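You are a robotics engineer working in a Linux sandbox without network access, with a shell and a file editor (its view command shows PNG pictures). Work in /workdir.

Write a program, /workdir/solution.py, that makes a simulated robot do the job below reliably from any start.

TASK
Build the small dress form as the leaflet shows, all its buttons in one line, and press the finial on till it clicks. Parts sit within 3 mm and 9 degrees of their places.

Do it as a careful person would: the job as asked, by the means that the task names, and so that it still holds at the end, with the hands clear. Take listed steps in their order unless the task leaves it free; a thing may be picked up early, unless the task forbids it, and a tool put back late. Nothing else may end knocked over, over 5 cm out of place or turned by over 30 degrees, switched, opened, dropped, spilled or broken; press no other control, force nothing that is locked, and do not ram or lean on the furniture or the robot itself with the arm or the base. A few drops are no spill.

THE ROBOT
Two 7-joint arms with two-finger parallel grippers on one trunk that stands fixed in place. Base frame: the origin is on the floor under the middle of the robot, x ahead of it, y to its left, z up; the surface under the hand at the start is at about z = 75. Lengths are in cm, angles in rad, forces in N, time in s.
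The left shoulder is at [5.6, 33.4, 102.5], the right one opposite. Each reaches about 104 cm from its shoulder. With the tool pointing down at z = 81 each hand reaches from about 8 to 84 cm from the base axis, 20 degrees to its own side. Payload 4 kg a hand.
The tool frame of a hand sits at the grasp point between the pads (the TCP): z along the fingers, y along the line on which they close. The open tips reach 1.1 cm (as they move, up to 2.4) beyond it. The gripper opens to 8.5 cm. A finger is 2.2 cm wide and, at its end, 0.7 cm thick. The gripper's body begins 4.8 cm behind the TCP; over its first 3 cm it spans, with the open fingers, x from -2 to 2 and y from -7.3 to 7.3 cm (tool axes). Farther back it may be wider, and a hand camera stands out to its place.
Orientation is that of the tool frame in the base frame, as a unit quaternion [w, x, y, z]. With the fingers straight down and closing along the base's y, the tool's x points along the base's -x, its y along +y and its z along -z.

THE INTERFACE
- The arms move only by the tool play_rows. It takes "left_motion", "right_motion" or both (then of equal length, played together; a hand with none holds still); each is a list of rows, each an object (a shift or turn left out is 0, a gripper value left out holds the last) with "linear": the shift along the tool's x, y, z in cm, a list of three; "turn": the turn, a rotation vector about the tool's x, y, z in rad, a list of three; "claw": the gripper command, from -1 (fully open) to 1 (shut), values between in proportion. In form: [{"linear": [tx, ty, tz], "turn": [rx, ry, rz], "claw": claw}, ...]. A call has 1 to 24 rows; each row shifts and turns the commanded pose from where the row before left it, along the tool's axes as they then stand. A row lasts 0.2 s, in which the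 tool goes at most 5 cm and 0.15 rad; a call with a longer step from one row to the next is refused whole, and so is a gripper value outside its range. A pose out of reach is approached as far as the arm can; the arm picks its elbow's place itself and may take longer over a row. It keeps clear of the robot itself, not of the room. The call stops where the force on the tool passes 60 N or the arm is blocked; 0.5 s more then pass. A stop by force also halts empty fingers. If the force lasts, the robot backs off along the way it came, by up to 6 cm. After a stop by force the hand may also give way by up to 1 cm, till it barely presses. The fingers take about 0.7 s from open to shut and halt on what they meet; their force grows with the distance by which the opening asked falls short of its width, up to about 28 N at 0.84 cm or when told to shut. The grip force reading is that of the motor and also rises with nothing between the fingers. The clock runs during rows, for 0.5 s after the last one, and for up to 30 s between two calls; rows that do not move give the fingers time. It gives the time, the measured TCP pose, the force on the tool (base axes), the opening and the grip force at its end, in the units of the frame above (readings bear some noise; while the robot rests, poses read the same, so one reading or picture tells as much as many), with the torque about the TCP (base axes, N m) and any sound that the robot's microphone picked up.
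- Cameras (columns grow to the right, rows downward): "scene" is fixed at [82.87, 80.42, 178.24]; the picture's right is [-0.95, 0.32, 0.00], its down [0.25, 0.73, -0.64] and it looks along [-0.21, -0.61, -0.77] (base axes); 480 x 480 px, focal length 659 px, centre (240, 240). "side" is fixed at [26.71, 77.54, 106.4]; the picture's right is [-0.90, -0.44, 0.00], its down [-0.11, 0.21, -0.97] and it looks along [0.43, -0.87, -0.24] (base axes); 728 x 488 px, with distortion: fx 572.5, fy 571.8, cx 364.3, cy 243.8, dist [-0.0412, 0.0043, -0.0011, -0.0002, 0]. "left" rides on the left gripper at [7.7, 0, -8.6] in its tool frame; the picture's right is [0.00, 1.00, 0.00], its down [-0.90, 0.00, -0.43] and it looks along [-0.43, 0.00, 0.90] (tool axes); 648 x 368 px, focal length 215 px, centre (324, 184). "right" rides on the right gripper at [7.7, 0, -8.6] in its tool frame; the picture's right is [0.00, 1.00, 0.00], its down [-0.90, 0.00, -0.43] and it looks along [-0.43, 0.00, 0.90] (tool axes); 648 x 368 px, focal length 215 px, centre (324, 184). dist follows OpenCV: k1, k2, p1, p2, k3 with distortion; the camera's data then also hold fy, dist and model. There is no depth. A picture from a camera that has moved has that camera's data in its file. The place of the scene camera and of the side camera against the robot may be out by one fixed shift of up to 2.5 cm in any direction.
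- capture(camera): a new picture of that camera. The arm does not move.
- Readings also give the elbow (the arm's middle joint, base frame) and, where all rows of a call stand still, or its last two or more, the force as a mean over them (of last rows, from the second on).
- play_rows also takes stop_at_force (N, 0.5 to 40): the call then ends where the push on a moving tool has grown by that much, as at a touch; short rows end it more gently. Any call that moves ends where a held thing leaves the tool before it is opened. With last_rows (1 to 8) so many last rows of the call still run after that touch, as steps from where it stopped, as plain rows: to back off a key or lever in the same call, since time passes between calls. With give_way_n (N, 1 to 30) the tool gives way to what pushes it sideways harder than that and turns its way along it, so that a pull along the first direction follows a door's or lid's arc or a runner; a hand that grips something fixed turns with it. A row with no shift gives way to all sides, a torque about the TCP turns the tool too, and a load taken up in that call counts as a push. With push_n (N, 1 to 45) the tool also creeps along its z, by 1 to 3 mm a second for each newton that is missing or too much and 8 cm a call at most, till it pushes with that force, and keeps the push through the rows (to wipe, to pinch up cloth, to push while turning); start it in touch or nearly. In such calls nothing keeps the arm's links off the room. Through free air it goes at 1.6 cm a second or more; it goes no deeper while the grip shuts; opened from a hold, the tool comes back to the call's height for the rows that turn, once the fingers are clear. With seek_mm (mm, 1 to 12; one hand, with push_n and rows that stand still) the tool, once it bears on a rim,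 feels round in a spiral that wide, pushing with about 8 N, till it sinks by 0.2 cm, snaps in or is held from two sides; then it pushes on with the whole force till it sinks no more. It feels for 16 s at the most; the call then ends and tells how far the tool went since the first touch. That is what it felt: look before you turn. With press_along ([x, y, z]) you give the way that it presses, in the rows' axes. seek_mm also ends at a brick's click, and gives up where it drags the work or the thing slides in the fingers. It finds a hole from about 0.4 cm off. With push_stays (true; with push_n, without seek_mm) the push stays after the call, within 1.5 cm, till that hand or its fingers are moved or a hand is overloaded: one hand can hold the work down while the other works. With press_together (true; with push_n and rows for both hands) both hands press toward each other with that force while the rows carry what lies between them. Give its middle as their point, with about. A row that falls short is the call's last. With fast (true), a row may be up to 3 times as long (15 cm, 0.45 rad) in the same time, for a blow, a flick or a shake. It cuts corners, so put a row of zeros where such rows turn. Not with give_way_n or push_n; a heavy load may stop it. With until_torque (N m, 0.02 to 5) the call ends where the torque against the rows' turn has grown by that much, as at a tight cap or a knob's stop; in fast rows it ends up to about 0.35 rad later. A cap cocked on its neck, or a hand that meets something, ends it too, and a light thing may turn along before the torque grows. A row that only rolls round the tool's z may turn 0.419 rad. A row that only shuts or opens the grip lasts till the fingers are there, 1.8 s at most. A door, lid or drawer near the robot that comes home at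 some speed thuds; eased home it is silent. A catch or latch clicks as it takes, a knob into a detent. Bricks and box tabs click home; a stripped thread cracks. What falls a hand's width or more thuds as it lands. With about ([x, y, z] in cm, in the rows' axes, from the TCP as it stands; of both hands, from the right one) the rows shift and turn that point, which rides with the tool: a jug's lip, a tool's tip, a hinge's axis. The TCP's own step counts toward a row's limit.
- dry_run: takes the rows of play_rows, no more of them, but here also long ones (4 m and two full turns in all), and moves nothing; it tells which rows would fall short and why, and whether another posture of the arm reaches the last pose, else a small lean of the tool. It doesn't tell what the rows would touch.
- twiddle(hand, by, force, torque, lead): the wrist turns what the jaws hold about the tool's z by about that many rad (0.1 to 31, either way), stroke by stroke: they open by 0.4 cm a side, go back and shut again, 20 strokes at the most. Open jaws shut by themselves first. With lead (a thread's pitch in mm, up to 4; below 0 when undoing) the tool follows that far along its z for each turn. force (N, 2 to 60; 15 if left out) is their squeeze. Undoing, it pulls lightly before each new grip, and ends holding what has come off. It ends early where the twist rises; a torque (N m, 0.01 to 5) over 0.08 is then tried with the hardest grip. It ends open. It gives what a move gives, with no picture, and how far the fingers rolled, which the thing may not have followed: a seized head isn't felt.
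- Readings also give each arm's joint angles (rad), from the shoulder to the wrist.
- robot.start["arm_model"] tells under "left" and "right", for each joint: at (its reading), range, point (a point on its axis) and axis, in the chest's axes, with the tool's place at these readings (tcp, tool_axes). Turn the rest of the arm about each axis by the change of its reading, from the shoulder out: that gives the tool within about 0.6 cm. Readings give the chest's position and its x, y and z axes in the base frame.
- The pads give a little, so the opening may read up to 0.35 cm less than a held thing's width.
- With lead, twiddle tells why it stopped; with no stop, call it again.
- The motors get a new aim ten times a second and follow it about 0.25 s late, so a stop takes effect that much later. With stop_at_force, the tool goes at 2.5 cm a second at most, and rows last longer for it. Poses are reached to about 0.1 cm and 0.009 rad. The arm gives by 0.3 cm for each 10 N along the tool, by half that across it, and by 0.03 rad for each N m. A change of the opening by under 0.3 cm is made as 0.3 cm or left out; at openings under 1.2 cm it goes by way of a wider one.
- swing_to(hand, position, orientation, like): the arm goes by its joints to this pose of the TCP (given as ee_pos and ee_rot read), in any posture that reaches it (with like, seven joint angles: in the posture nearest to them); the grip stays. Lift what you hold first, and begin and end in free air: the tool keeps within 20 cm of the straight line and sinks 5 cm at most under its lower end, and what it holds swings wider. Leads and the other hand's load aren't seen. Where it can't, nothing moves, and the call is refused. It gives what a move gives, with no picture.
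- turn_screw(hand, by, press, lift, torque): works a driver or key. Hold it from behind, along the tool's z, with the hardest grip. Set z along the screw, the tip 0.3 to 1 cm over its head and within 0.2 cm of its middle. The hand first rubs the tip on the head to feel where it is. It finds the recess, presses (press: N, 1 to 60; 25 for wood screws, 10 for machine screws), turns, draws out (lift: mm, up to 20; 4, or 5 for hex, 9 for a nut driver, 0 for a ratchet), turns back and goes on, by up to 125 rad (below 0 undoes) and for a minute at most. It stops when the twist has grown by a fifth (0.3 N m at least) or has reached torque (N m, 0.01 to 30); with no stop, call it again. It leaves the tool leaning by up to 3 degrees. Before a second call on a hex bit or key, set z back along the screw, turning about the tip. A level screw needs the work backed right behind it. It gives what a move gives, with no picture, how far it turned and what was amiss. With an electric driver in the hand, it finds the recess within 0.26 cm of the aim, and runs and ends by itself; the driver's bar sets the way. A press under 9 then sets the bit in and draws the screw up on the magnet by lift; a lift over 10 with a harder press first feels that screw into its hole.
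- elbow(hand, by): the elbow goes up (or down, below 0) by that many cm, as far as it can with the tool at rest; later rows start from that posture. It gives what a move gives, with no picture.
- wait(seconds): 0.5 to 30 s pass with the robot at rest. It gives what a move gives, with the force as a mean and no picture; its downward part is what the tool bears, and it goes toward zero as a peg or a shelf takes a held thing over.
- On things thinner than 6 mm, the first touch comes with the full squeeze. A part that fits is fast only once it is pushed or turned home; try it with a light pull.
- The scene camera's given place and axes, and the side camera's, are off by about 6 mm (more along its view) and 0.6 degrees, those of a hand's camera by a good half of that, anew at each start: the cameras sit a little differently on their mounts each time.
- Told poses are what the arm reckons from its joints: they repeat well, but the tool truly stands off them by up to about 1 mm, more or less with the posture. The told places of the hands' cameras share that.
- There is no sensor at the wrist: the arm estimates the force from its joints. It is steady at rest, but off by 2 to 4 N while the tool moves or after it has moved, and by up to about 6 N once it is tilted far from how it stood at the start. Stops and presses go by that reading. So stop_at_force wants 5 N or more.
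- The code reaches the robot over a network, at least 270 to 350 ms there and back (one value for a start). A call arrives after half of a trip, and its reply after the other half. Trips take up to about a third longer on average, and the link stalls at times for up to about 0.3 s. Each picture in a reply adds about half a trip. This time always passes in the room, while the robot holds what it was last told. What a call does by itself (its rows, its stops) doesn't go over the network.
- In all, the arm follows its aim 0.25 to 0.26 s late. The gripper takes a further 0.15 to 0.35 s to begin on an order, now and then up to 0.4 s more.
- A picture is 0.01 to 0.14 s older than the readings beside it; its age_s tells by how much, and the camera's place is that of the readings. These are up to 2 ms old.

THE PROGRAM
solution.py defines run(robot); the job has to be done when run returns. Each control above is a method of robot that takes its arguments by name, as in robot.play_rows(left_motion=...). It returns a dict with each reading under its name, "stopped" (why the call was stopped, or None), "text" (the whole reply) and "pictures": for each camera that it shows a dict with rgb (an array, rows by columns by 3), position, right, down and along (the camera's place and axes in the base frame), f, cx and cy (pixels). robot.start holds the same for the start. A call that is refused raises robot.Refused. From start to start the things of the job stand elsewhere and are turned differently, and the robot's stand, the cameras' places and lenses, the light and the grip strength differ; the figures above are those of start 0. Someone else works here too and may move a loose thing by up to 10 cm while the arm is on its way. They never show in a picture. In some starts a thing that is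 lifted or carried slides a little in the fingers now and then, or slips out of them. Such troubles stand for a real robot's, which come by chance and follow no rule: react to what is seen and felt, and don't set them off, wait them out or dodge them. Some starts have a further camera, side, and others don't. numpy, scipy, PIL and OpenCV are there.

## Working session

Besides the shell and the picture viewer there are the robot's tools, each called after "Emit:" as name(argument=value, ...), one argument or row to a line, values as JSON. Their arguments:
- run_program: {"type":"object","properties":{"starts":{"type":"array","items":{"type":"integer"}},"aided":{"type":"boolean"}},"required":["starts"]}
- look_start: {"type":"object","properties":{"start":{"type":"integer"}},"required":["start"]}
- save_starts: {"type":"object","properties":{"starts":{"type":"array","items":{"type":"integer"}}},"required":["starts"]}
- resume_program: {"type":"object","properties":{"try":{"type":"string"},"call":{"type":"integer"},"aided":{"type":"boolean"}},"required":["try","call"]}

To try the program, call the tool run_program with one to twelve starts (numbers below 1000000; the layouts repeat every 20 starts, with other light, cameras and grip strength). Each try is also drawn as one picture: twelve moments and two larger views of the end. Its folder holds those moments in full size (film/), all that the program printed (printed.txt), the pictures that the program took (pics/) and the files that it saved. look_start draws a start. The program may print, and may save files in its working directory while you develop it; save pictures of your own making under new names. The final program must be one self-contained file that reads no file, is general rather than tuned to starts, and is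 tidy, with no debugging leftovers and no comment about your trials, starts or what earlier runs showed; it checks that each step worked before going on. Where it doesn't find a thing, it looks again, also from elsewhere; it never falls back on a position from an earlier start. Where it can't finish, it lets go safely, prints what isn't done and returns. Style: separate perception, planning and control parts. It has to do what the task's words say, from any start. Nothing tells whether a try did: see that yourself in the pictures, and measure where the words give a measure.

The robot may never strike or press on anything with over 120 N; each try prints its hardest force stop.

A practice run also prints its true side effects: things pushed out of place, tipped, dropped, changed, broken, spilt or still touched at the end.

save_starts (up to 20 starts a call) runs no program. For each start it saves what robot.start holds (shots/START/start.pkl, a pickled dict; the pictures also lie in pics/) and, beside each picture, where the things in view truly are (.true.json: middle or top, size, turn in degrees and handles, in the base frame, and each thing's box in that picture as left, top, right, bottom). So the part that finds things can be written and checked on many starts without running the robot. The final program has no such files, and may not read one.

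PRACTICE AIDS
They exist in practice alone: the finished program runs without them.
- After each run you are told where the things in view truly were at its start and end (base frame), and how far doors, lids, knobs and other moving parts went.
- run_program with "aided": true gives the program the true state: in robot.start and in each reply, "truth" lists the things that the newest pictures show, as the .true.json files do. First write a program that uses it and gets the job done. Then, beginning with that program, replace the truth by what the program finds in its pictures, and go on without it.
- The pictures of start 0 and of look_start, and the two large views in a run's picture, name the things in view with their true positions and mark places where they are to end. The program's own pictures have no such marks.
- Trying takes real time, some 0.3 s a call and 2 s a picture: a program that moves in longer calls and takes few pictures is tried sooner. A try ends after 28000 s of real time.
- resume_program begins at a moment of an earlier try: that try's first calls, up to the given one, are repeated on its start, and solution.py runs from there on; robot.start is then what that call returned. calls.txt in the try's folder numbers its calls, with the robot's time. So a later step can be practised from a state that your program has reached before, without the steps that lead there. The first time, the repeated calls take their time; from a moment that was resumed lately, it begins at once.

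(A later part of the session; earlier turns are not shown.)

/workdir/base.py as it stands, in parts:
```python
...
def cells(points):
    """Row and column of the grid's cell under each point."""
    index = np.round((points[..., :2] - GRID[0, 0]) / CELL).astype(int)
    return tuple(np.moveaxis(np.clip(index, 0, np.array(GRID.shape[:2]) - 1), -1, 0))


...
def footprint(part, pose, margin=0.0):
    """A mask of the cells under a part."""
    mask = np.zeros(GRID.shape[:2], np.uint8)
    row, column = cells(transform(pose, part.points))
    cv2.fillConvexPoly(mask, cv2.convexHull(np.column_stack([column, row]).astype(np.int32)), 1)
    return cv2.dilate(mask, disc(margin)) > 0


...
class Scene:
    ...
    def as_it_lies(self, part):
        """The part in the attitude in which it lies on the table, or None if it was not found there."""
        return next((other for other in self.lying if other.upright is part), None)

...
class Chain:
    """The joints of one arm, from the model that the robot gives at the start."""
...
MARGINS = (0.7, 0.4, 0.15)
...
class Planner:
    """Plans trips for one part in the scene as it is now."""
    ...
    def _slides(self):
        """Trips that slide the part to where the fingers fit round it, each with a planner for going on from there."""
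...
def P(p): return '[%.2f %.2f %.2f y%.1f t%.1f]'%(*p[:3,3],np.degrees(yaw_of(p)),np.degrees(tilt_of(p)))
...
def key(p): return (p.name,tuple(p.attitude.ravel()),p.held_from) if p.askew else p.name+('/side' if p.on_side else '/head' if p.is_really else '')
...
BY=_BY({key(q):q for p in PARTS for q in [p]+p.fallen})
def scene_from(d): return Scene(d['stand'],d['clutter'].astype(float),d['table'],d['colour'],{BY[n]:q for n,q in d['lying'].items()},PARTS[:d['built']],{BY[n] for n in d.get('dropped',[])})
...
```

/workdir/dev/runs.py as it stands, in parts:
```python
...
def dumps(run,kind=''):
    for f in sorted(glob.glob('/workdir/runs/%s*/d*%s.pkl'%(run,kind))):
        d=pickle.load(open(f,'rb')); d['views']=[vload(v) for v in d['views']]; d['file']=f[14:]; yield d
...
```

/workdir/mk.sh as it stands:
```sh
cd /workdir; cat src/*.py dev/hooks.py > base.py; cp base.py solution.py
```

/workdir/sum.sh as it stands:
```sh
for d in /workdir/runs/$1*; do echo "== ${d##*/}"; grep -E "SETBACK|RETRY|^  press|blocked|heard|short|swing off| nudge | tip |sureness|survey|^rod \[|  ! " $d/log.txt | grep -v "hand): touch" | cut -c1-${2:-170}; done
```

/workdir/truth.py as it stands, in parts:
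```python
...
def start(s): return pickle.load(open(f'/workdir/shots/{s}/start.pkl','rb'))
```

Emit:
run_program(
  starts=[212,213,214,215,216,217,218,219,220,221,222,223],
)

```text
start 212: the program ran to its end; ended at 2912 s after 1309 calls; force stops 0; side effects: none; picture: runs/033_start212/film.png
truly, at the start (base frame, cm): dress form foot middle [67.1, -7.5, 87.2], turned -71.0 degrees; turned column middle [53.2, 2.5, 76.6], turned 114.0 degrees; hip disc middle [50.2, -8.3, 75.4], turned 174.0 degrees; blue slice middle [68.4, 25.3, 75.8], turned -100.0 degrees; yellow slice middle [49.3, -26.1, 75.8], turned -75.0 degrees; green slice middle [49.2, 11.2, 75.8], turned -89.0 degrees; pink slice middle [76.9, 22.9, 75.8], turned -4.0 degrees; purple slice middle [59.8, -43.4, 75.8], turned 82.0 degrees; orange slice middle [72.9, 13.9, 75.8], turned 95.0 degrees; teal slice middle [59.9, -32.7, 75.8], turned 96.0 degrees; red slice middle [51.1, 26.1, 75.8], turned -117.0 degrees; cream shoulder slice middle [63.3, 7.9, 76.0], turned 57.0 degrees; neck piece middle [52.4, -16.5, 75.7], turned 156.0 degrees; neck ring middle [67.0, -35.4, 75.4], turned 177.0 degrees; top finial middle [60.3, -19.6, 76.3], turned -61.0 degrees; book middle [77.3, -25.7, 78.9], turned -96.0 degrees
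truly, at the end (base frame, cm): dress form foot middle [66.5, -7.9, 87.2], turned -71.0 degrees; turned column middle [66.6, -8.0, 78.6], turned 91.0 degrees; hip disc middle [66.5, -8.0, 80.6], turned 172.0 degrees; blue slice middle [66.5, -7.9, 81.9], turned -71.0 degrees; yellow slice middle [66.5, -7.9, 83.5], turned -70.0 degrees; green slice middle [66.5, -7.9, 85.1], turned -70.0 degrees; pink slice middle [66.5, -7.9, 86.7], turned -71.0 degrees; purple slice middle [66.3, -8.0, 88.2], turned -71.0 degrees; orange slice middle [66.0, -8.1, 89.8], turned -71.0 degrees; teal slice middle [66.0, -8.1, 91.4], turned -71.0 degrees; red slice middle [66.3, -8.0, 93.0], turned -71.0 degrees; cream shoulder slice middle [66.5, -7.9, 94.9], turned -71.0 degrees; neck piece middle [66.6, -7.9, 96.6], turned 156.0 degrees; neck ring middle [66.5, -7.9, 97.8], turned 125.0 degrees; top finial middle [66.5, -7.9, 99.8], turned -61.0 degrees
Setback: the left arm fell short: stopped in row 7 (left hand): the held thing left the tool; the commanded pose is now the measured one.
Setback: the left arm fell short: stopped in row 6 (left hand): the held thing left the tool; the commanded pose is now the measured one.
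Setback: the orange slice is not where it should be.
Setback: the rod is not where it should be.
Setback: the shoulder slice has slipped out.
Setback: the shoulder slice has slipped out.
Done: the form is built and the finial has clicked.

start 213: the program ran to its end; ended at 1968 s after 866 calls; force stops 0; side effects: none; picture: runs/033_start213/film.png
truly, at the start (base frame, cm): dress form foot middle [64.1, -3.3, 87.2], turned 167.0 degrees; turned column middle [48.6, -39.0, 76.6], turned -40.0 degrees; hip disc middle [51.7, -3.6, 75.4], turned -120.0 degrees; blue slice middle [57.7, 30.0, 75.8], turned 144.0 degrees; yellow slice middle [40.8, -27.7, 75.8], turned 148.0 degrees; green slice middle [44.2, 6.5, 75.8], turned -91.0 degrees; pink slice middle [70.2, 28.1, 75.8], turned -18.0 degrees; purple slice middle [48.1, -13.9, 75.8], turned -110.0 degrees; orange slice middle [61.0, 14.7, 75.8], turned 68.0 degrees; teal slice middle [57.4, -19.5, 75.8], turned -98.0 degrees; red slice middle [45.2, 24.0, 75.8], turned -108.0 degrees; cream shoulder slice middle [70.6, 15.1, 76.0], turned 75.0 degrees; neck piece middle [67.7, -14.9, 75.7], turned -179.0 degrees; neck ring middle [67.1, -40.1, 75.4], turned -83.0 degrees; top finial middle [72.0, -37.4, 76.3], turned -131.0 degrees; book middle [72.3, -25.7, 78.9], turned -96.0 degrees
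truly, at the end (base frame, cm): dress form foot middle [64.2, -3.2, 87.2], turned 166.0 degrees; turned column middle [64.3, -3.1, 78.6], turned -40.0 degrees; hip disc middle [64.2, -3.1, 80.6], turned -122.0 degrees; blue slice middle [64.2, -3.2, 81.9], turned -14.0 degrees; yellow slice middle [64.2, -3.2, 83.5], turned -15.0 degrees; green slice middle [64.2, -3.2, 85.1], turned -14.0 degrees; pink slice middle [64.3, -3.2, 86.7], turned -15.0 degrees; purple slice middle [64.1, -3.5, 88.2], turned -14.0 degrees; orange slice middle [64.1, -3.8, 89.8], turned -15.0 degrees; teal slice middle [64.1, -3.8, 91.4], turned -14.0 degrees; red slice middle [64.2, -3.3, 93.0], turned -13.0 degrees; cream shoulder slice middle [64.2, -3.2, 94.9], turned -13.0 degrees; neck piece middle [64.3, -3.1, 96.6], turned -154.0 degrees; neck ring middle [64.3, -3.2, 97.8], turned -83.0 degrees; top finial middle [64.2, -3.2, 99.8], turned 175.0 degrees
Done: the form is built and the finial has clicked.

start 214: the program ran to its end; ended at 1776 s after 796 calls; force stops 0; side effects: none; picture: runs/033_start214/film.png
truly, at the start (base frame, cm): dress form foot middle [69.8, 3.7, 87.2], turned -93.0 degrees; turned column middle [71.5, -31.0, 76.6], turned -160.0 degrees; hip disc middle [52.1, 0.7, 75.4], turned -24.0 degrees; blue slice middle [65.0, 27.7, 75.8], turned -94.0 degrees; yellow slice middle [62.7, -28.5, 75.8], turned -61.0 degrees; green slice middle [55.5, 24.2, 75.8], turned -35.0 degrees; pink slice middle [81.7, 11.8, 75.8], turned -114.0 degrees; purple slice middle [59.8, 14.9, 75.8], turned 8.0 degrees; orange slice middle [76.3, 25.9, 75.8], turned -32.0 degrees; teal slice middle [56.4, -15.9, 75.8], turned 71.0 degrees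; red slice middle [53.2, 37.9, 75.8], turned 111.0 degrees; cream shoulder slice middle [65.7, -11.0, 76.0], turned 83.0 degrees; neck piece middle [58.9, 3.2, 75.7], turned 161.0 degrees; neck ring middle [57.8, -43.2, 75.4], turned 60.0 degrees; top finial middle [58.2, -8.1, 76.3], turned -86.0 degrees
truly, at the end (base frame, cm): dress form foot middle [69.9, 3.8, 87.2], turned -93.0 degrees; turned column middle [70.0, 3.8, 78.6], turned -130.0 degrees; hip disc middle [69.9, 3.9, 80.6], turned -25.0 degrees; blue slice middle [69.9, 3.8, 81.9], turned 88.0 degrees; yellow slice middle [69.9, 3.8, 83.5], turned 88.0 degrees; green slice middle [69.9, 3.8, 85.1], turned 88.0 degrees; pink slice middle [69.8, 3.8, 86.7], turned 87.0 degrees; purple slice middle [70.2, 3.8, 88.2], turned 87.0 degrees; orange slice middle [70.5, 3.8, 89.8], turned 89.0 degrees; teal slice middle [70.5, 3.8, 91.4], turned 87.0 degrees; red slice middle [70.1, 3.8, 93.0], turned 88.0 degrees; cream shoulder slice middle [69.9, 3.8, 94.9], turned 88.0 degrees; neck piece middle [69.9, 3.8, 96.6], turned 161.0 degrees; neck ring middle [69.9, 3.8, 97.8], turned 60.0 degrees; top finial middle [69.9, 3.8, 99.8], turned -88.0 degrees
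Setback: the left arm fell short: stopped in row 5 (left hand): the held thing left the tool; the commanded pose is now the measured one.
Done: the form is built and the finial has clicked.

start 215: the program ran to its end; ended at 1666 s after 737 calls; force stops 0; side effects: none; picture: runs/033_start215/film.png
truly, at the start (base frame, cm): dress form foot middle [57.9, 0.1, 87.2], turned 180.0 degrees; turned column middle [52.9, -44.9, 76.6], turned 48.0 degrees; hip disc middle [43.5, 6.3, 75.4], turned -45.0 degrees; blue slice middle [54.6, 30.6, 75.8], turned -83.0 degrees; yellow slice middle [44.2, -27.3, 75.8], turned -94.0 degrees; green slice middle [47.5, 14.8, 75.8], turned -10.0 degrees; pink slice middle [69.7, 23.0, 75.8], turned 40.0 degrees; purple slice middle [69.8, -8.3, 75.8], turned -169.0 degrees; orange slice middle [68.5, 13.7, 75.8], turned 19.0 degrees; teal slice middle [50.8, -16.2, 75.8], turned 151.0 degrees; red slice middle [43.8, 24.7, 75.8], turned 3.0 degrees; cream shoulder slice middle [59.2, 18.0, 76.0], turned 77.0 degrees; neck piece middle [71.3, -1.7, 75.7], turned 10.0 degrees; neck ring middle [52.6, -27.3, 75.4], turned 169.0 degrees; top finial middle [46.5, -42.3, 76.3], turned -112.0 degrees; book middle [72.3, -20.7, 78.9], turned -96.0 degrees
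truly, at the end (base frame, cm): dress form foot middle [57.9, 0.1, 87.2], turned 180.0 degrees; turned column middle [58.0, 0.2, 78.6], turned 77.0 degrees; hip disc middle [58.0, 0.1, 80.6], turned -44.0 degrees; blue slice middle [58.0, 0.1, 81.9], turned 1.0 degrees; yellow slice middle [57.9, 0.1, 83.5], turned -1.0 degrees; green slice middle [58.0, 0.1, 85.1], turned 0.0 degrees; pink slice middle [58.0, 0.1, 86.7], turned 0.0 degrees; purple slice middle [58.0, -0.3, 88.2], turned -1.0 degrees; orange slice middle [58.0, -0.5, 89.8], turned 0.0 degrees; teal slice middle [58.0, -0.5, 91.4], turned 0.0 degrees; red slice middle [58.0, -0.1, 93.0], turned 1.0 degrees; cream shoulder slice middle [58.0, 0.1, 94.9], turned 0.0 degrees; neck piece middle [57.9, 0.1, 96.6], turned -48.0 degrees; neck ring middle [58.0, 0.1, 97.8], turned 170.0 degrees; top finial middle [57.9, 0.1, 99.8], turned -111.0 degrees
Done: the form is built and the finial has clicked.

start 216: the program ran to its end; ended at 1315 s after 614 calls; force stops 0; side effects: none; picture: runs/033_start216/film.png
truly, at the start (base frame, cm): dress form foot middle [60.6, 3.8, 87.2], turned -77.0 degrees; turned column middle [45.7, -8.3, 76.6], turned -111.0 degrees; hip disc middle [48.5, -1.7, 75.4], turned -93.0 degrees; blue slice middle [63.4, 29.9, 75.8], turned 131.0 degrees; yellow slice middle [57.1, -44.5, 75.8], turned -160.0 degrees; green slice middle [54.4, -16.9, 75.8], turned -156.0 degrees; pink slice middle [75.6, 33.1, 75.8], turned -60.0 degrees; purple slice middle [74.6, -3.4, 75.8], turned 126.0 degrees; orange slice middle [66.4, 18.0, 75.8], turned -107.0 degrees; teal slice middle [71.6, -35.6, 75.8], turned 47.0 degrees; red slice middle [51.0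, 33.3, 75.8], turned -98.0 degrees; cream shoulder slice middle [51.8, 20.5, 76.0], turned -136.0 degrees; neck piece middle [74.8, 20.5, 75.7], turned -161.0 degrees; neck ring middle [62.2, -7.6, 75.4], turned -125.0 degrees; top finial middle [54.3, -26.9, 76.3], turned -75.0 degrees
truly, at the end (base frame, cm): dress form foot middle [60.7, 3.7, 87.2], turned -77.0 degrees; turned column middle [60.6, 3.6, 78.6], turned -108.0 degrees; hip disc middle [60.6, 3.7, 80.6], turned -93.0 degrees; blue slice middle [60.7, 3.8, 81.9], turned -77.0 degrees; yellow slice middle [60.6, 3.7, 83.5], turned -76.0 degrees; green slice middle [60.6, 3.7, 85.1], turned -77.0 degrees; pink slice middle [60.7, 3.7, 86.7], turned -76.0 degrees; purple slice middle [60.3, 3.7, 88.2], turned -75.0 degrees; orange slice middle [60.1, 3.6, 89.8], turned -76.0 degrees; teal slice middle [60.1, 3.6, 91.4], turned -76.0 degrees; red slice middle [60.4, 3.7, 93.0], turned -76.0 degrees; cream shoulder slice middle [60.7, 3.7, 94.9], turned -76.0 degrees; neck piece middle [60.6, 3.7, 96.6], turned -159.0 degrees; neck ring middle [60.7, 3.8, 97.8], turned -125.0 degrees; top finial middle [60.7, 3.7, 99.8], turned -74.0 degrees
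Done: the form is built and the finial has clicked.

start 217: the program ran to its end; ended at 1964 s after 820 calls; force stops 0; side effects: none; picture: runs/033_start217/film.png
truly, at the start (base frame, cm): dress form foot middle [73.1, 7.0, 87.2], turned -76.0 degrees; turned column middle [47.3, -13.9, 76.6], turned 95.0 degrees; hip disc middle [67.5, 19.9, 75.4], turned 127.0 degrees; blue slice middle [70.3, 42.5, 75.8], turned -120.0 degrees; yellow slice middle [69.0, -25.5, 75.8], turned 5.0 degrees; green slice middle [53.6, 30.8, 75.8], turned -84.0 degrees; pink slice middle [69.5, 31.8, 75.8], turned -140.0 degrees; purple slice middle [43.8, 8.0, 75.8], turned -76.0 degrees; orange slice middle [58.8, 3.4, 75.8], turned 121.0 degrees; teal slice middle [54.9, -23.2, 75.8], turned -39.0 degrees; red slice middle [54.4, 41.5, 75.8], turned 135.0 degrees; cream shoulder slice middle [57.6, 18.1, 76.0], turned -103.0 degrees; neck piece middle [48.0, 23.4, 75.7], turned -92.0 degrees; neck ring middle [59.2, -9.2, 75.4], turned 116.0 degrees; top finial middle [52.3, -7.2, 76.3], turned 67.0 degrees
truly, at the end (base frame, cm): dress form foot middle [73.1, 6.9, 87.2], turned -76.0 degrees; turned column middle [73.2, 6.9, 78.6], turned 94.0 degrees; hip disc middle [73.1, 7.0, 80.6], turned 71.0 degrees; blue slice middle [73.1, 6.9, 81.9], turned -76.0 degrees; yellow slice middle [73.1, 7.0, 83.5], turned -76.0 degrees; green slice middle [73.1, 7.0, 85.1], turned -76.0 degrees; pink slice middle [73.1, 6.9, 86.7], turned -76.0 degrees; purple slice middle [72.9, 6.9, 88.2], turned -76.0 degrees; orange slice middle [72.6, 6.8, 89.8], turned -76.0 degrees; teal slice middle [72.6, 6.8, 91.4], turned -76.0 degrees; red slice middle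 [73.0, 6.9, 93.0], turned -76.0 degrees; cream shoulder slice middle [73.1, 7.0, 94.9], turned -75.0 degrees; neck piece middle [73.2, 7.0, 96.6], turned -92.0 degrees; neck ring middle [73.1, 6.9, 97.8], turned 116.0 degrees; top finial middle [73.1, 6.9, 99.8], turned 64.0 degrees
Done: the form is built and the finial has clicked.

start 218: the program ran to its end; ended at 1844 s after 831 calls; force stops 0; side effects: none; picture: runs/033_start218/film.png
truly, at the start (base frame, cm): dress form foot middle [65.3, -0.5, 87.2], turned 72.0 degrees; turned column middle [51.8, 3.7, 76.6], turned -144.0 degrees; hip disc middle [79.3, -10.5, 75.4], turned -50.0 degrees; blue slice middle [61.5, 26.4, 75.8], turned -76.0 degrees; yellow slice middle [53.6, -30.3, 75.8], turned -95.0 degrees; green slice middle [54.8, 14.5, 75.8], turned -53.0 degrees; pink slice middle [75.2, 28.4, 75.8], turned -127.0 degrees; purple slice middle [61.2, -18.0, 75.8], turned -77.0 degrees; orange slice middle [77.3, 17.1, 75.8], turned 88.0 degrees; teal slice middle [63.4, -29.5, 75.8], turned -95.0 degrees; red slice middle [52.8, -7.4, 75.8], turned 82.0 degrees; cream shoulder slice middle [66.7, 13.9, 76.0], turned 178.0 degrees; neck piece middle [68.9, -20.4, 75.7], turned 93.0 degrees; neck ring middle [71.7, -43.8, 75.4], turned 95.0 degrees; top finial middle [57.6, -43.8, 76.3], turned -167.0 degrees; book middle [82.3, -25.7, 78.9], turned -96.0 degrees
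truly, at the end (base frame, cm): dress form foot middle [65.3, -0.5, 87.2], turned 72.0 degrees; turned column middle [65.4, -0.5, 78.6], turned -144.0 degrees; hip disc middle [65.4, -0.5, 80.6], turned -50.0 degrees; blue slice middle [65.4, -0.5, 81.9], turned 72.0 degrees; yellow slice middle [65.4, -0.5, 83.5], turned 72.0 degrees; green slice middle [65.3, -0.5, 85.1], turned 72.0 degrees; pink slice middle [65.4, -0.5, 86.7], turned 72.0 degrees; purple slice middle [65.6, -0.6, 88.2], turned 72.0 degrees; orange slice middle [65.9, -0.7, 89.8], turned 72.0 degrees; teal slice middle [65.9, -0.6, 91.4], turned 72.0 degrees; red slice middle [65.5, -0.5, 93.0], turned 72.0 degrees; cream shoulder slice middle [65.4, -0.5, 94.9], turned 72.0 degrees; neck piece middle [65.3, -0.5, 96.6], turned 64.0 degrees; neck ring middle [65.4, -0.5, 97.8], turned 95.0 degrees; top finial middle [65.3, -0.5, 99.8], turned -168.0 degrees
Setback: the yellow slice has shifted in the fingers.
Done: the form is built and the finial has clicked.

start 219: the program ran to its end; ended at 2468 s after 1091 calls; force stops 0; side effects: none; picture: runs/033_start219/film.png
truly, at the start (base frame, cm): dress form foot middle [64.3, 6.8, 87.2], turned -83.0 degrees; turned column middle [50.5, -15.7, 76.6], turned 119.0 degrees; hip disc middle [61.0, -12.5, 75.4], turned 66.0 degrees; blue slice middle [60.0, 40.0, 75.8], turned -90.0 degrees; yellow slice middle [50.0, 8.2, 75.8], turned -130.0 degrees; green slice middle [52.4, 18.5, 75.8], turned 12.0 degrees; pink slice middle [72.6, 31.7, 75.8], turned 150.0 degrees; purple slice middle [77.1, 6.2, 75.8], turned -93.0 degrees; orange slice middle [76.6, 17.3, 75.8], turned 68.0 degrees; teal slice middle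 [53.1, -26.7, 75.8], turned 158.0 degrees; red slice middle [50.2, 30.4, 75.8], turned -52.0 degrees; cream shoulder slice middle [64.5, 27.5, 76.0], turned 84.0 degrees; neck piece middle [67.6, 44.3, 75.7], turned 80.0 degrees; neck ring middle [59.7, -3.8, 75.4], turned -110.0 degrees; top finial middle [65.9, -26.2, 76.3], turned -156.0 degrees; book middle [77.3, -10.7, 78.9], turned -96.0 degrees
truly, at the end (base frame, cm): dress form foot middle [64.5, 6.7, 87.2], turned -83.0 degrees; turned column middle [64.5, 6.6, 78.6], turned 120.0 degrees; hip disc middle [64.4, 6.7, 80.6], turned -4.0 degrees; blue slice middle [64.5, 6.7, 81.9], turned -83.0 degrees; yellow slice middle [64.5, 6.7, 83.5], turned -83.0 degrees; green slice middle [64.5, 6.6, 85.1], turned -83.0 degrees; pink slice middle [64.5, 6.6, 86.7], turned -83.0 degrees; purple slice middle [64.2, 6.7, 88.2], turned -83.0 degrees; orange slice middle [63.9, 6.6, 89.8], turned -83.0 degrees; teal slice middle [63.9, 6.6, 91.4], turned -83.0 degrees; red slice middle [64.3, 6.6, 93.0], turned -83.0 degrees; cream shoulder slice middle [64.5, 6.7, 94.9], turned -83.0 degrees; neck piece middle [64.5, 6.6, 96.6], turned 76.0 degrees; neck ring middle [64.5, 6.7, 97.8], turned -110.0 degrees; top finial middle [64.5, 6.7, 99.8], turned -156.0 degrees
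Setback: the right arm fell short: stopped in row 6 (right hand): the held thing left the tool; the commanded pose is now the measured one.
Setback: something is in the way of the fingers.
Setback: no way was found to the hip disc.
Done: the form is built and the finial has clicked.

start 220: the program ran to its end; ended at 1931 s after 872 calls; force stops 0; side effects: form column on the floor; picture: runs/033_start220/film.png
truly, at the start (base frame, cm): dress form foot middle [64.3, 3.8, 87.2], turned 87.0 degrees; turned column middle [77.9, -8.5, 76.6], turned -151.0 degrees; hip disc middle [50.9, 3.1, 75.4], turned 46.0 degrees; blue slice middle [67.1, 27.1, 75.8], turned -79.0 degrees; yellow slice middle [46.9, -29.4, 75.8], turned -22.0 degrees; green slice middle [50.0, 17.3, 75.8], turned -63.0 degrees; pink slice middle [76.1, 31.5, 75.8], turned 174.0 degrees; purple slice middle [48.2, -15.7, 75.8], turned 78.0 degrees; orange slice middle [76.5, 8.2, 75.8], turned 116.0 degrees; teal slice middle [57.2, -18.5, 75.8], turned -112.0 degrees; red slice middle [56.8, 33.8, 75.8], turned 21.0 degrees; cream shoulder slice middle [59.2, 23.5, 76.0], turned -93.0 degrees; neck piece middle [60.9, -6.4, 75.7], turned 42.0 degrees; neck ring middle [55.5, -37.6, 75.4], turned -172.0 degrees; top finial middle [69.4, -32.8, 76.3], turned 134.0 degrees; book middle [77.3, -20.7, 78.9], turned -96.0 degrees
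truly, at the end (base frame, cm): dress form foot middle [64.3, 3.8, 87.2], turned 87.0 degrees; turned column middle [68.8, 39.5, 1.7], turned -88.0 degrees; hip disc middle [50.9, 3.1, 75.4], turned 46.0 degrees; blue slice middle [67.1, 27.1, 75.8], turned -79.0 degrees; yellow slice middle [46.9, -29.4, 75.8], turned -22.0 degrees; green slice middle [50.0, 17.3, 75.8], turned -63.0 degrees; pink slice middle [76.1, 31.5, 75.8], turned 174.0 degrees; purple slice middle [48.2, -15.7, 75.8], turned 78.0 degrees; orange slice middle [76.5, 8.2, 75.8], turned 116.0 degrees; teal slice middle [57.2, -18.5, 75.8], turned -112.0 degrees; red slice middle [56.8, 33.8, 75.8], turned 21.0 degrees; cream shoulder slice middle [59.2, 23.5, 76.0], turned -93.0 degrees; neck piece middle [60.9, -6.4, 75.7], turned 42.0 degrees; neck ring middle [55.5, -37.6, 75.4], turned -172.0 degrees; top finial middle [69.4, -32.8, 76.3], turned 134.0 degrees; book middle [77.4, -50.1, 78.9], turned -88.0 degrees
Setback: the right arm fell short: stopped in row 7 (right hand): the held thing left the tool; the commanded pose is now the measured one.
Setback: no way was found to the turned column.
Setback: no way was found to the turned column.
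Setback: no way was found to the turned column.
Setback: no way was found to the turned column.
Setback: no way was found to the turned column.
Setback: no way was found to the turned column.
Not done: these parts are not on the rod: turned column, hip disc, blue slice, yellow slice, green slice, pink slice, purple slice, orange slice, teal slice, red slice, shoulder slice, neck piece, neck ring, finial.

start 221: the program ran to its end; ended at 2039 s after 874 calls; force stops 0; side effects: none; picture: runs/033_start221/film.png
truly, at the start (base frame, cm): dress form foot middle [67.1, 6.2, 87.2], turned 5.0 degrees; turned column middle [56.5, 8.6, 76.6], turned -54.0 degrees; hip disc middle [46.6, 3.7, 75.4], turned -174.0 degrees; blue slice middle [59.8, 34.5, 75.8], turned -44.0 degrees; yellow slice middle [54.0, -14.2, 75.8], turned -69.0 degrees; green slice middle [47.5, 20.4, 75.8], turned 84.0 degrees; pink slice middle [76.3, 31.4, 75.8], turned 22.0 degrees; purple slice middle [54.7, -2.5, 75.8], turned 177.0 degrees; orange slice middle [71.3, 20.6, 75.8], turned -100.0 degrees; teal slice middle [74.5, -31.5, 75.8], turned 161.0 degrees; red slice middle [48.2, 37.4, 75.8], turned -25.0 degrees; cream shoulder slice middle [61.0, 22.1, 76.0], turned -64.0 degrees; neck piece middle [76.9, 7.6, 75.7], turned -65.0 degrees; neck ring middle [67.9, -5.0, 75.4], turned -131.0 degrees; top finial middle [51.5, -37.3, 76.3], turned -11.0 degrees; book middle [77.3, -15.7, 78.9], turned -96.0 degrees
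truly, at the end (base frame, cm): dress form foot middle [67.2, 6.2, 87.2], turned 6.0 degrees; turned column middle [67.2, 6.2, 78.6], turned -25.0 degrees; hip disc middle [67.2, 6.3, 80.6], turned -174.0 degrees; blue slice middle [67.1, 6.2, 81.9], turned 6.0 degrees; yellow slice middle [67.2, 6.2, 83.5], turned 6.0 degrees; green slice middle [67.1, 6.3, 85.1], turned 6.0 degrees; pink slice middle [67.2, 6.2, 86.7], turned 6.0 degrees; purple slice middle [67.2, 6.0, 88.3], turned 7.0 degrees; orange slice middle [67.2, 5.7, 89.9], turned 5.0 degrees; teal slice middle [74.5, -31.5, 75.8], turned 161.0 degrees; red slice middle [48.2, 37.4, 75.8], turned -25.0 degrees; cream shoulder slice middle [61.0, 22.1, 76.0], turned -64.0 degrees; neck piece middle [66.8, 25.6, 75.7], turned -65.0 degrees; neck ring middle [67.9, -5.0, 75.4], turned -131.0 degrees; top finial middle [51.5, -37.3, 76.3], turned -11.0 degrees
Setback: no way was found to the teal slice.
Setback: no way was found to the teal slice.
Setback: no way was found to the teal slice.
Setback: no way was found to the teal slice.
Setback: no way was found to the teal slice.
Setback: no way was found to the teal slice.
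Setback: no way was found to the teal slice.
Not done: these parts are not on the rod: teal slice, red slice, shoulder slice, neck piece, neck ring, finial.

start 222: the program ran to its end; ended at 1614 s after 690 calls; force stops 0; side effects: none; picture: runs/033_start222/film.png
truly, at the start (base frame, cm): dress form foot middle [55.8, 2.0, 87.2], turned -177.0 degrees; turned column middle [62.9, 13.0, 76.6], turned -156.0 degrees; hip disc middle [42.0, 3.3, 75.4], turned -138.0 degrees; blue slice middle [59.6, 38.7, 75.8], turned -106.0 degrees; yellow slice middle [47.3, -17.3, 75.8], turned -149.0 degrees; green slice middle [49.5, 23.5, 75.8], turned 126.0 degrees; pink slice middle [70.6, 34.2, 75.8], turned -53.0 degrees; purple slice middle [42.6, -6.5, 75.8], turned -174.0 degrees; orange slice middle [60.9, 28.2, 75.8], turned -169.0 degrees; teal slice middle [70.7, 7.9, 75.8], turned -109.0 degrees; red slice middle [45.1, 35.9, 75.8], turned -132.0 degrees; cream shoulder slice middle [49.3, 12.6, 76.0], turned -173.0 degrees; neck piece middle [70.8, 25.0, 75.7], turned 47.0 degrees; neck ring middle [58.4, -32.9, 75.4], turned 61.0 degrees; top finial middle [52.9, -9.4, 76.3], turned -45.0 degrees
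truly, at the end (base frame, cm): dress form foot middle [55.9, 2.0, 87.2], turned -176.0 degrees; turned column middle [56.0, 1.9, 78.6], turned -126.0 degrees; hip disc middle [56.0, 2.0, 80.6], turned -139.0 degrees; blue slice middle [56.0, 2.0, 81.9], turned 5.0 degrees; yellow slice middle [56.0, 2.0, 83.5], turned 4.0 degrees; green slice middle [56.0, 2.0, 85.1], turned 3.0 degrees; pink slice middle [56.0, 2.0, 86.7], turned 4.0 degrees; purple slice middle [56.0, 1.7, 88.2], turned 5.0 degrees; orange slice middle [56.0, 1.4, 89.8], turned 5.0 degrees; teal slice middle [56.0, 1.4, 91.4], turned 4.0 degrees; red slice middle [56.0, 1.8, 93.0], turned 4.0 degrees; cream shoulder slice middle [55.9, 2.0, 94.9], turned 4.0 degrees; neck piece middle [56.0, 2.0, 96.6], turned 47.0 degrees; neck ring middle [56.0, 1.9, 97.8], turned 61.0 degrees; top finial middle [55.9, 2.0, 99.8], turned -45.0 degrees
Done: the form is built and the finial has clicked.

start 223: the program ran to its end; ended at 2497 s after 1139 calls; force stops 0; side effects: none; picture: runs/033_start223/film.png
truly, at the start (base frame, cm): dress form foot middle [63.8, -1.5, 87.2], turned 166.0 degrees; turned column middle [59.9, -14.9, 76.6], turned -93.0 degrees; hip disc middle [46.1, -2.3, 75.4], turned 50.0 degrees; blue slice middle [71.6, 32.0, 75.8], turned 9.0 degrees; yellow slice middle [49.6, -28.7, 75.8], turned -3.0 degrees; green slice middle [49.3, 12.7, 75.8], turned 99.0 degrees; pink slice middle [71.5, 23.9, 75.8], turned 2.0 degrees; purple slice middle [50.6, -19.5, 75.8], turned 86.0 degrees; orange slice middle [67.7, 12.7, 75.8], turned 75.0 degrees; teal slice middle [61.2, -24.6, 75.8], turned -102.0 degrees; red slice middle [59.4, 27.8, 75.8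], turned -151.0 degrees; cream shoulder slice middle [58.0, 17.2, 76.0], turned -91.0 degrees; neck piece middle [79.6, -8.3, 75.7], turned -71.0 degrees; neck ring middle [46.7, -45.2, 75.4], turned 9.0 degrees; top finial middle [54.9, -42.3, 76.3], turned -72.0 degrees
truly, at the end (base frame, cm): dress form foot middle [63.9, -1.5, 87.2], turned 166.0 degrees; turned column middle [63.9, -1.6, 78.6], turned -92.0 degrees; hip disc middle [63.9, -1.5, 80.6], turned 49.0 degrees; blue slice middle [63.9, -1.5, 81.9], turned -14.0 degrees; yellow slice middle [63.9, -1.5, 83.5], turned -13.0 degrees; green slice middle [63.9, -1.5, 85.1], turned -15.0 degrees; pink slice middle [63.9, -1.5, 86.7], turned -14.0 degrees; purple slice middle [63.8, -1.7, 88.2], turned -14.0 degrees; orange slice middle [63.8, -2.0, 89.8], turned -14.0 degrees; teal slice middle [63.8, -2.0, 91.4], turned -14.0 degrees; red slice middle [63.9, -1.6, 93.0], turned -14.0 degrees; cream shoulder slice middle [63.9, -1.5, 94.9], turned -14.0 degrees; neck piece middle [63.9, -1.5, 96.6], turned -128.0 degrees; neck ring middle [63.9, -1.5, 97.8], turned 9.0 degrees; top finial middle [63.9, -1.5, 99.8], turned -72.0 degrees
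Setback: the teal slice has slipped out.
Setback: the red slice has slipped out.
Done: the form is built and the finial has clicked.
```

View /workdir/runs/033_start221/film.png

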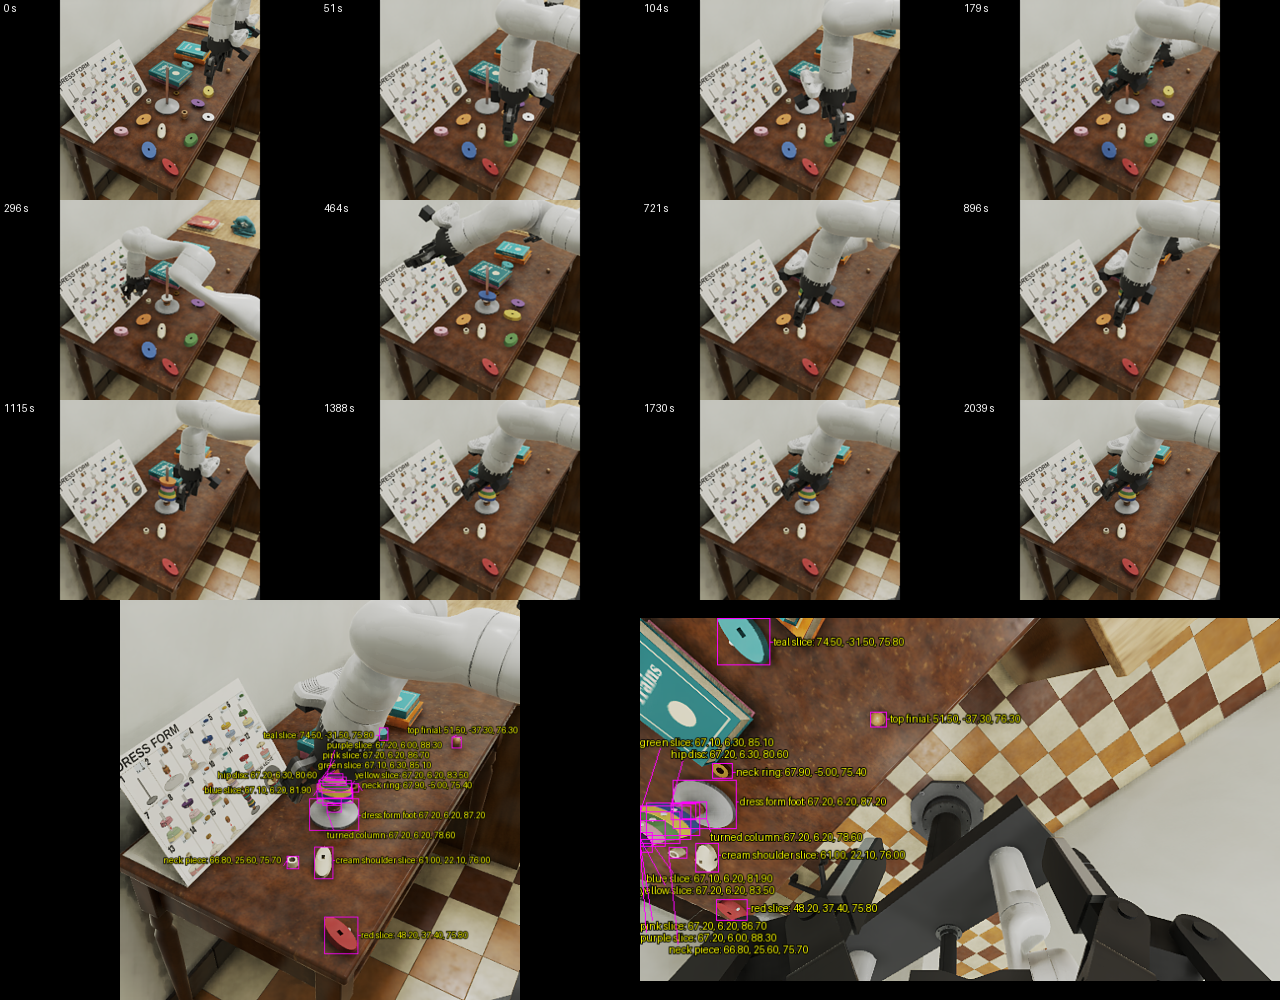

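```bash
cd /workdir && sh mk.sh; ls runs/033_start221 runs/033_start221/pics | head -12; ls runs/033_start221/pics | wc -l; sed -n 66,100p runs/033_start220/calls.txt | tr '\n' ';'
```

```text
runs/033_start221:
calls.txt
film
film.png
pics
printed.txt
solution.py

runs/033_start221/pics:
000_left.json
000_left.png
000_right.json
338
66 135.8 s capture;67 138.8 s play_rows;68 140.1 s wait;69 140.4 s capture;70 143.1 s play_rows;71 144.4 s wait;72 144.7 s capture;73 148.3 s play_rows;74 152.4 s play_rows;75 153.8 s play_rows;76 163.6 s swing_to;77 164.6 s play_rows;78 168.4 s play_rows;79 169.7 s wait;80 170.0 s capture;81 174.1 s play_rows;82 175.4 s wait;83 175.8 s capture;84 180.5 s play_rows;85 181.8 s wait;86 182.1 s capture;87 185.1 s play_rows;88 186.3 s wait;89 186.6 s capture;90 189.6 s play_rows;91 190.9 s wait;92 191.2 s capture;93 193.9 s play_rows;94 195.3 s wait;95 195.6 s capture;96 199.1 s play_rows;97 210.5 s play_rows;98 211.9 s play_rows;99 218.0 s swing_to;100 221.0 s play_rows;
```

Emit:
run_program(
  starts=[221,220,219,212],
  aided=true,
)

```text
start 221: the program ran to its end; ended at 2464 s after 1093 calls; force stops 0; side effects: none; picture: runs/034_start221/film.png
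truly, at the start (base frame, cm): dress form foot middle [67.1, 6.2, 87.2], turned 5.0 degrees; turned column middle [56.5, 8.6, 76.6], turned -54.0 degrees; hip disc middle [46.6, 3.7, 75.4], turned -174.0 degrees; blue slice middle [59.8, 34.5, 75.8], turned -44.0 degrees; yellow slice middle [54.0, -14.2, 75.8], turned -69.0 degrees; green slice middle [47.5, 20.4, 75.8], turned 84.0 degrees; pink slice middle [76.3, 31.4, 75.8], turned 22.0 degrees; purple slice middle [54.7, -2.5, 75.8], turned 177.0 degrees; orange slice middle [71.3, 20.6, 75.8], turned -100.0 degrees; teal slice middle [74.5, -31.5, 75.8], turned 161.0 degrees; red slice middle [48.2, 37.4, 75.8], turned -25.0 degrees; cream shoulder slice middle [61.0, 22.1, 76.0], turned -64.0 degrees; neck piece middle [76.9, 7.6, 75.7], turned -65.0 degrees; neck ring middle [67.9, -5.0, 75.4], turned -131.0 degrees; top finial middle [51.5, -37.3, 76.3], turned -11.0 degrees; book middle [77.3, -15.7, 78.9], turned -96.0 degrees
truly, at the end (base frame, cm): dress form foot middle [67.2, 6.3, 87.2], turned 5.0 degrees; turned column middle [67.2, 6.3, 78.6], turned -25.0 degrees; hip disc middle [67.2, 6.3, 80.6], turned -174.0 degrees; blue slice middle [67.2, 6.3, 81.9], turned 6.0 degrees; yellow slice middle [67.2, 6.3, 83.5], turned 5.0 degrees; green slice middle [67.2, 6.3, 85.1], turned 6.0 degrees; pink slice middle [67.2, 6.3, 86.7], turned 6.0 degrees; purple slice middle [67.2, 6.0, 88.2], turned 6.0 degrees; orange slice middle [67.3, 5.7, 89.8], turned 6.0 degrees; teal slice middle [67.3, 5.7, 91.4], turned 6.0 degrees; red slice middle [67.2, 6.1, 93.0], turned 6.0 degrees; cream shoulder slice middle [67.1, 6.3, 94.9], turned 6.0 degrees; neck piece middle [67.2, 6.3, 96.6], turned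 -8.0 degrees; neck ring middle [67.1, 6.4, 97.8], turned -73.0 degrees; top finial middle [67.2, 6.3, 99.8], turned 18.0 degrees
Setback: the purple slice is not where it should be.
Setback: no way was found to the teal slice.
Setback: no way was found to the teal slice.
Setback: no way was found to the teal slice.
Done: the form is built and the finial has clicked.

start 220: the program ran to its end; ended at 1790 s after 805 calls; force stops 0; side effects: none; picture: runs/034_start220/film.png
truly, at the start (base frame, cm): dress form foot middle [64.3, 3.8, 87.2], turned 87.0 degrees; turned column middle [77.9, -8.5, 76.6], turned -151.0 degrees; hip disc middle [50.9, 3.1, 75.4], turned 46.0 degrees; blue slice middle [67.1, 27.1, 75.8], turned -79.0 degrees; yellow slice middle [46.9, -29.4, 75.8], turned -22.0 degrees; green slice middle [50.0, 17.3, 75.8], turned -63.0 degrees; pink slice middle [76.1, 31.5, 75.8], turned 174.0 degrees; purple slice middle [48.2, -15.7, 75.8], turned 78.0 degrees; orange slice middle [76.5, 8.2, 75.8], turned 116.0 degrees; teal slice middle [57.2, -18.5, 75.8], turned -112.0 degrees; red slice middle [56.8, 33.8, 75.8], turned 21.0 degrees; cream shoulder slice middle [59.2, 23.5, 76.0], turned -93.0 degrees; neck piece middle [60.9, -6.4, 75.7], turned 42.0 degrees; neck ring middle [55.5, -37.6, 75.4], turned -172.0 degrees; top finial middle [69.4, -32.8, 76.3], turned 134.0 degrees; book middle [77.3, -20.7, 78.9], turned -96.0 degrees
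truly, at the end (base frame, cm): dress form foot middle [64.4, 3.8, 87.2], turned 87.0 degrees; turned column middle [64.4, 3.7, 78.6], turned -152.0 degrees; hip disc middle [64.4, 3.8, 80.6], turned 46.0 degrees; blue slice middle [64.4, 3.8, 81.9], turned 88.0 degrees; yellow slice middle [64.4, 3.8, 83.5], turned 88.0 degrees; green slice middle [64.4, 3.8, 85.1], turned 88.0 degrees; pink slice middle [64.4, 3.8, 86.7], turned 89.0 degrees; purple slice middle [64.7, 3.8, 88.2], turned 88.0 degrees; orange slice middle [65.0, 3.8, 89.8], turned 88.0 degrees; teal slice middle [65.0, 3.8, 91.4], turned 88.0 degrees; red slice middle [64.6, 3.8, 93.0], turned 89.0 degrees; cream shoulder slice middle [64.4, 3.8, 94.9], turned 88.0 degrees; neck piece middle [64.4, 3.8, 96.6], turned 41.0 degrees; neck ring middle [64.4, 3.8, 97.8], turned -143.0 degrees; top finial middle [64.4, 3.8, 99.8], turned 162.0 degrees
Setback: the yellow slice has slipped out.
Done: the form is built and the finial has clicked.

start 219: the program ran to its end; ended at 1695 s after 772 calls; force stops 0; side effects: none; picture: runs/034_start219/film.png
truly, at the start (base frame, cm): dress form foot middle [64.3, 6.8, 87.2], turned -83.0 degrees; turned column middle [50.5, -15.7, 76.6], turned 119.0 degrees; hip disc middle [61.0, -12.5, 75.4], turned 66.0 degrees; blue slice middle [60.0, 40.0, 75.8], turned -90.0 degrees; yellow slice middle [50.0, 8.2, 75.8], turned -130.0 degrees; green slice middle [52.4, 18.5, 75.8], turned 12.0 degrees; pink slice middle [72.6, 31.7, 75.8], turned 150.0 degrees; purple slice middle [77.1, 6.2, 75.8], turned -93.0 degrees; orange slice middle [76.6, 17.3, 75.8], turned 68.0 degrees; teal slice middle [53.1, -26.7, 75.8], turned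 158.0 degrees; red slice middle [50.2, 30.4, 75.8], turned -52.0 degrees; cream shoulder slice middle [64.5, 27.5, 76.0], turned 84.0 degrees; neck piece middle [67.6, 44.3, 75.7], turned 80.0 degrees; neck ring middle [59.7, -3.8, 75.4], turned -110.0 degrees; top finial middle [65.9, -26.2, 76.3], turned -156.0 degrees; book middle [77.3, -10.7, 78.9], turned -96.0 degrees
truly, at the end (base frame, cm): dress form foot middle [64.4, 6.6, 87.2], turned -82.0 degrees; turned column middle [64.4, 6.6, 78.6], turned 119.0 degrees; hip disc middle [64.4, 6.7, 80.6], turned 96.0 degrees; blue slice middle [64.4, 6.6, 81.9], turned -83.0 degrees; yellow slice middle [64.4, 6.6, 83.5], turned -82.0 degrees; green slice middle [64.4, 6.6, 85.1], turned -83.0 degrees; pink slice middle [64.4, 6.6, 86.7], turned -83.0 degrees; purple slice middle [64.1, 6.6, 88.2], turned -83.0 degrees; orange slice middle [63.8, 6.5, 89.8], turned -82.0 degrees; teal slice middle [63.8, 6.5, 91.4], turned -82.0 degrees; red slice middle [64.2, 6.6, 93.0], turned -79.0 degrees; cream shoulder slice middle [64.4, 6.7, 94.9], turned -79.0 degrees; neck piece middle [64.5, 6.6, 96.6], turned 86.0 degrees; neck ring middle [64.5, 6.7, 97.8], turned -110.0 degrees; top finial middle [64.4, 6.6, 99.8], turned -156.0 degrees
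Setback: the teal slice has slipped out.
Done: the form is built and the finial has clicked.

start 212: the program ran to its end; ended at 3139 s after 1352 calls; force stops 0; side effects: none; picture: runs/034_start212/film.png
truly, at the start (base frame, cm): dress form foot middle [67.1, -7.5, 87.2], turned -71.0 degrees; turned column middle [53.2, 2.5, 76.6], turned 114.0 degrees; hip disc middle [50.2, -8.3, 75.4], turned 174.0 degrees; blue slice middle [68.4, 25.3, 75.8], turned -100.0 degrees; yellow slice middle [49.3, -26.1, 75.8], turned -75.0 degrees; green slice middle [49.2, 11.2, 75.8], turned -89.0 degrees; pink slice middle [76.9, 22.9, 75.8], turned -4.0 degrees; purple slice middle [59.8, -43.4, 75.8], turned 82.0 degrees; orange slice middle [72.9, 13.9, 75.8], turned 95.0 degrees; teal slice middle [59.9, -32.7, 75.8], turned 96.0 degrees; red slice middle [51.1, 26.1, 75.8], turned -117.0 degrees; cream shoulder slice middle [63.3, 7.9, 76.0], turned 57.0 degrees; neck piece middle [52.4, -16.5, 75.7], turned 156.0 degrees; neck ring middle [67.0, -35.4, 75.4], turned 177.0 degrees; top finial middle [60.3, -19.6, 76.3], turned -61.0 degrees; book middle [77.3, -25.7, 78.9], turned -96.0 degrees
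truly, at the end (base frame, cm): dress form foot middle [67.1, -7.6, 87.2], turned -71.0 degrees; turned column middle [67.1, -7.6, 78.6], turned 87.0 degrees; hip disc middle [67.1, -7.6, 80.6], turned 174.0 degrees; blue slice middle [67.1, -7.6, 81.9], turned -71.0 degrees; yellow slice middle [67.0, -7.5, 83.5], turned -71.0 degrees; green slice middle [67.1, -7.6, 85.1], turned -71.0 degrees; pink slice middle [67.1, -7.6, 86.7], turned -71.0 degrees; purple slice middle [66.8, -7.7, 88.2], turned -71.0 degrees; orange slice middle [66.5, -7.7, 89.8], turned -71.0 degrees; teal slice middle [66.5, -7.8, 91.4], turned -70.0 degrees; red slice middle [66.8, -7.6, 93.0], turned -70.0 degrees; cream shoulder slice middle [58.7, -7.3, 76.0], turned -79.0 degrees; neck piece middle [52.4, -16.5, 75.7], turned 156.0 degrees; neck ring middle [67.0, -35.4, 75.4], turned 177.0 degrees; top finial middle [60.3, -19.6, 76.3], turned -61.0 degrees
Setback: the orange slice has slipped out.
Setback: the left arm fell short: stopped in row 9 (left hand): the held thing left the tool; the commanded pose is now the measured one.
Setback: no way was found to the shoulder slice.
Setback: no way was found to the shoulder slice.
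Setback: no way was found to the shoulder slice.
Setback: no way was found to the shoulder slice.
Setback: no way was found to the shoulder slice.
Setback: no way was found to the shoulder slice.
Not done: these parts are not on the rod: shoulder slice, neck piece, neck ring, finial.
```

```bash
cd /workdir && sh sum.sh 034_start221 150 | grep -v "^rod"; grep -A3 "teal slice \(shift\|nudge\)" runs/034_start221/log.txt | cut -c1-150; sh sum.sh 034_start212 150 | grep -v "^rod"; cat > t.py <<'EOF'
from dev.runs import *
ims=[]
for run,name in [('034_start221','teal slice'),('034_start212','shoulder slice')]:
  st=pickle.load(open('runs/%s/start.pkl'%run,'rb')); chains={s:Chain(st,s) for s in ('right','left')}
  for d in list(dumps(run,'noplan'))[:3:2]:
    sc=scene_from(d); part=sc.as_it_lies(BY[name]); print(d['file'],part and key(part),part and P(sc.lying[part]))
    if not part: continue
    for m in MARGINS:
        pl=Planner(sc,part,chains,d['joints'],m); print(m,[(s,round(g.yaw,2),g.lean) for s,g in pl.upright_grips],len(pl.stances),len(list(itertools.islice(pl._slides(),6))))
    im=cv2.applyColorMap(np.uint8(np.clip((np.maximum(pl.space.near,75)-75)*20,0,255)),cv2.COLORMAP_JET); im[footprint(part,sc.lying[part])]=255; im[sc.table&(pl.space.near<75)]//=2
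    r,c=cells(sc.lying[part][:3,3]); im=cv2.copyMakeBorder(im,60,60,60,60,0)[r:r+120,c:c+120][::-1,::-1]
    ims.append(cv2.resize(im,None,fx=3,fy=3,interpolation=0))
cv2.imwrite('v.png',np.hstack(ims))
EOF
python t.py
```

```text
== 034_start221
survey 94.1 missing [] fallen []
SETBACK 810.5 the purple slice is not where it should be
survey 911.2 missing [] fallen []
SETBACK 1177.1 no way was found to the teal slice
survey 1307.7 missing [] fallen []
SETBACK 1346.8 no way was found to the teal slice
survey 1477.0 missing [] fallen []
SETBACK 1515.8 no way was found to the teal slice
survey 1646.6 missing [] fallen []
1685.6 call 744 d 69 teal slice nudge right lean 0.25 yaw 0.26 to [66.22 -31.64 75.02 y160.9 t0.0]
survey 1820.4 missing [] fallen []
  press 15 [-0.06  0.05  0.16] [ 0.3 -1.8 15. ] False
    ! 2455.0 {'heard': 'snap'} 
  press 25 [-0.    0.1   0.03] [-0.8  0.9 24.5] True
1685.6 call 744 d 69 teal slice nudge right lean 0.25 yaw 0.26 to [66.22 -31.64 75.02 y160.9 t0.0]
survey 1820.4 missing [] fallen []
rod fits [(0.7, 5), (0.69, 8), (0.67, 1), (0.62, 29), (0.61, 34), (0.59, 132)]
rod [67.19 6.27 99.55 y6.5 t0.0] 0.7 T[67.2, 6.3, 87.2] y5.0 t0
1859.3 call 826 d 72 teal slice shift right lean 0.0 yaw 0.0 to [61.00 -13.50 75.00 y5.5 t0.0]
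  spot teal slice moved [0.03 0.01] score 0.89 0.94 [67.41 -30.14 75.04 y129.5 t0.0] T[68.0, -29.6, 75.8] y130.0 t0
  grip 5.7 5.47 28.3 [ 1.6  2.3 -1. ]
    ! 1899.6 {} stopped in row 5 (right hand): touch's line, as far along as t
== 034_start212
survey 92.2 missing [] fallen []
    ! 944.0 {} stopped in row 5 (left hand): the held thing left the tool; the commanded pose is now the measured one
SETBACK 960.7 the orange slice has slipped out
survey 1068.7 missing [] fallen []
    short left 0.52 0.008 [ 0.67  1.26 -0.28  0.95  1.83 -0.36 -1.27]
    ! 1491.7 {'heard': 'thud'} stopped in row 9 (left hand): the held thing left the tool; the commanded pose is now the measured one
    short left 0.63 0.001 [-0.09  0.64 -0.65  1.71  1.99 -0.42 -1.25]
SETBACK 1513.6 the left arm fell short: stopped in row 9 (left hand): the held thing left the tool; the commanded pose is now the measured one
  sureness shoulder slice 2.0
survey 1726.0 missing [] fallen []
SETBACK 1767.2 no way was found to the shoulder slice
  sureness shoulder slice 2.0
survey 1998.7 missing [] fallen []
SETBACK 2041.0 no way was found to the shoulder slice
  sureness shoulder slice 2.0
survey 2273.0 missing [] fallen []
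SETBACK 2315.0 no way was found to the shoulder slice
  sureness shoulder slice 2.0
survey 2547.3 missing [] fallen []
SETBACK 2590.0 no way was found to the shoulder slice
  sureness shoulder slice 2.0
survey 2821.8 missing [] fallen []
SETBACK 2863.7 no way was found to the shoulder slice
  sureness shoulder slice 2.0
survey 3096.3 missing [] fallen []
SETBACK 3138.6 no way was found to the shoulder slice
034_start221/d060_noplan.pkl teal slice [74.19 -32.22 75.01 y161.3 t0.0]
0.7 [] 2 0
0.4 [] 2 0
0.15 [] 2 0
034_start221/d066_noplan.pkl teal slice [74.20 -32.19 75.01 y160.7 t0.0]
0.7 [] 2 0
0.4 [] 2 0
0.15 [] 2 0
034_start212/d078_noplan.pkl shoulder slice [58.75 -7.45 75.02 y-79.2 t0.0]
0.7 [] 1 0
0.4 [] 1 0
0.15 [] 1 0
034_start212/d084_noplan.pkl shoulder slice [58.77 -7.46 75.01 y-79.1 t0.0]
0.7 [] 1 0
0.4 [] 1 0
0.15 [] 1 0
```

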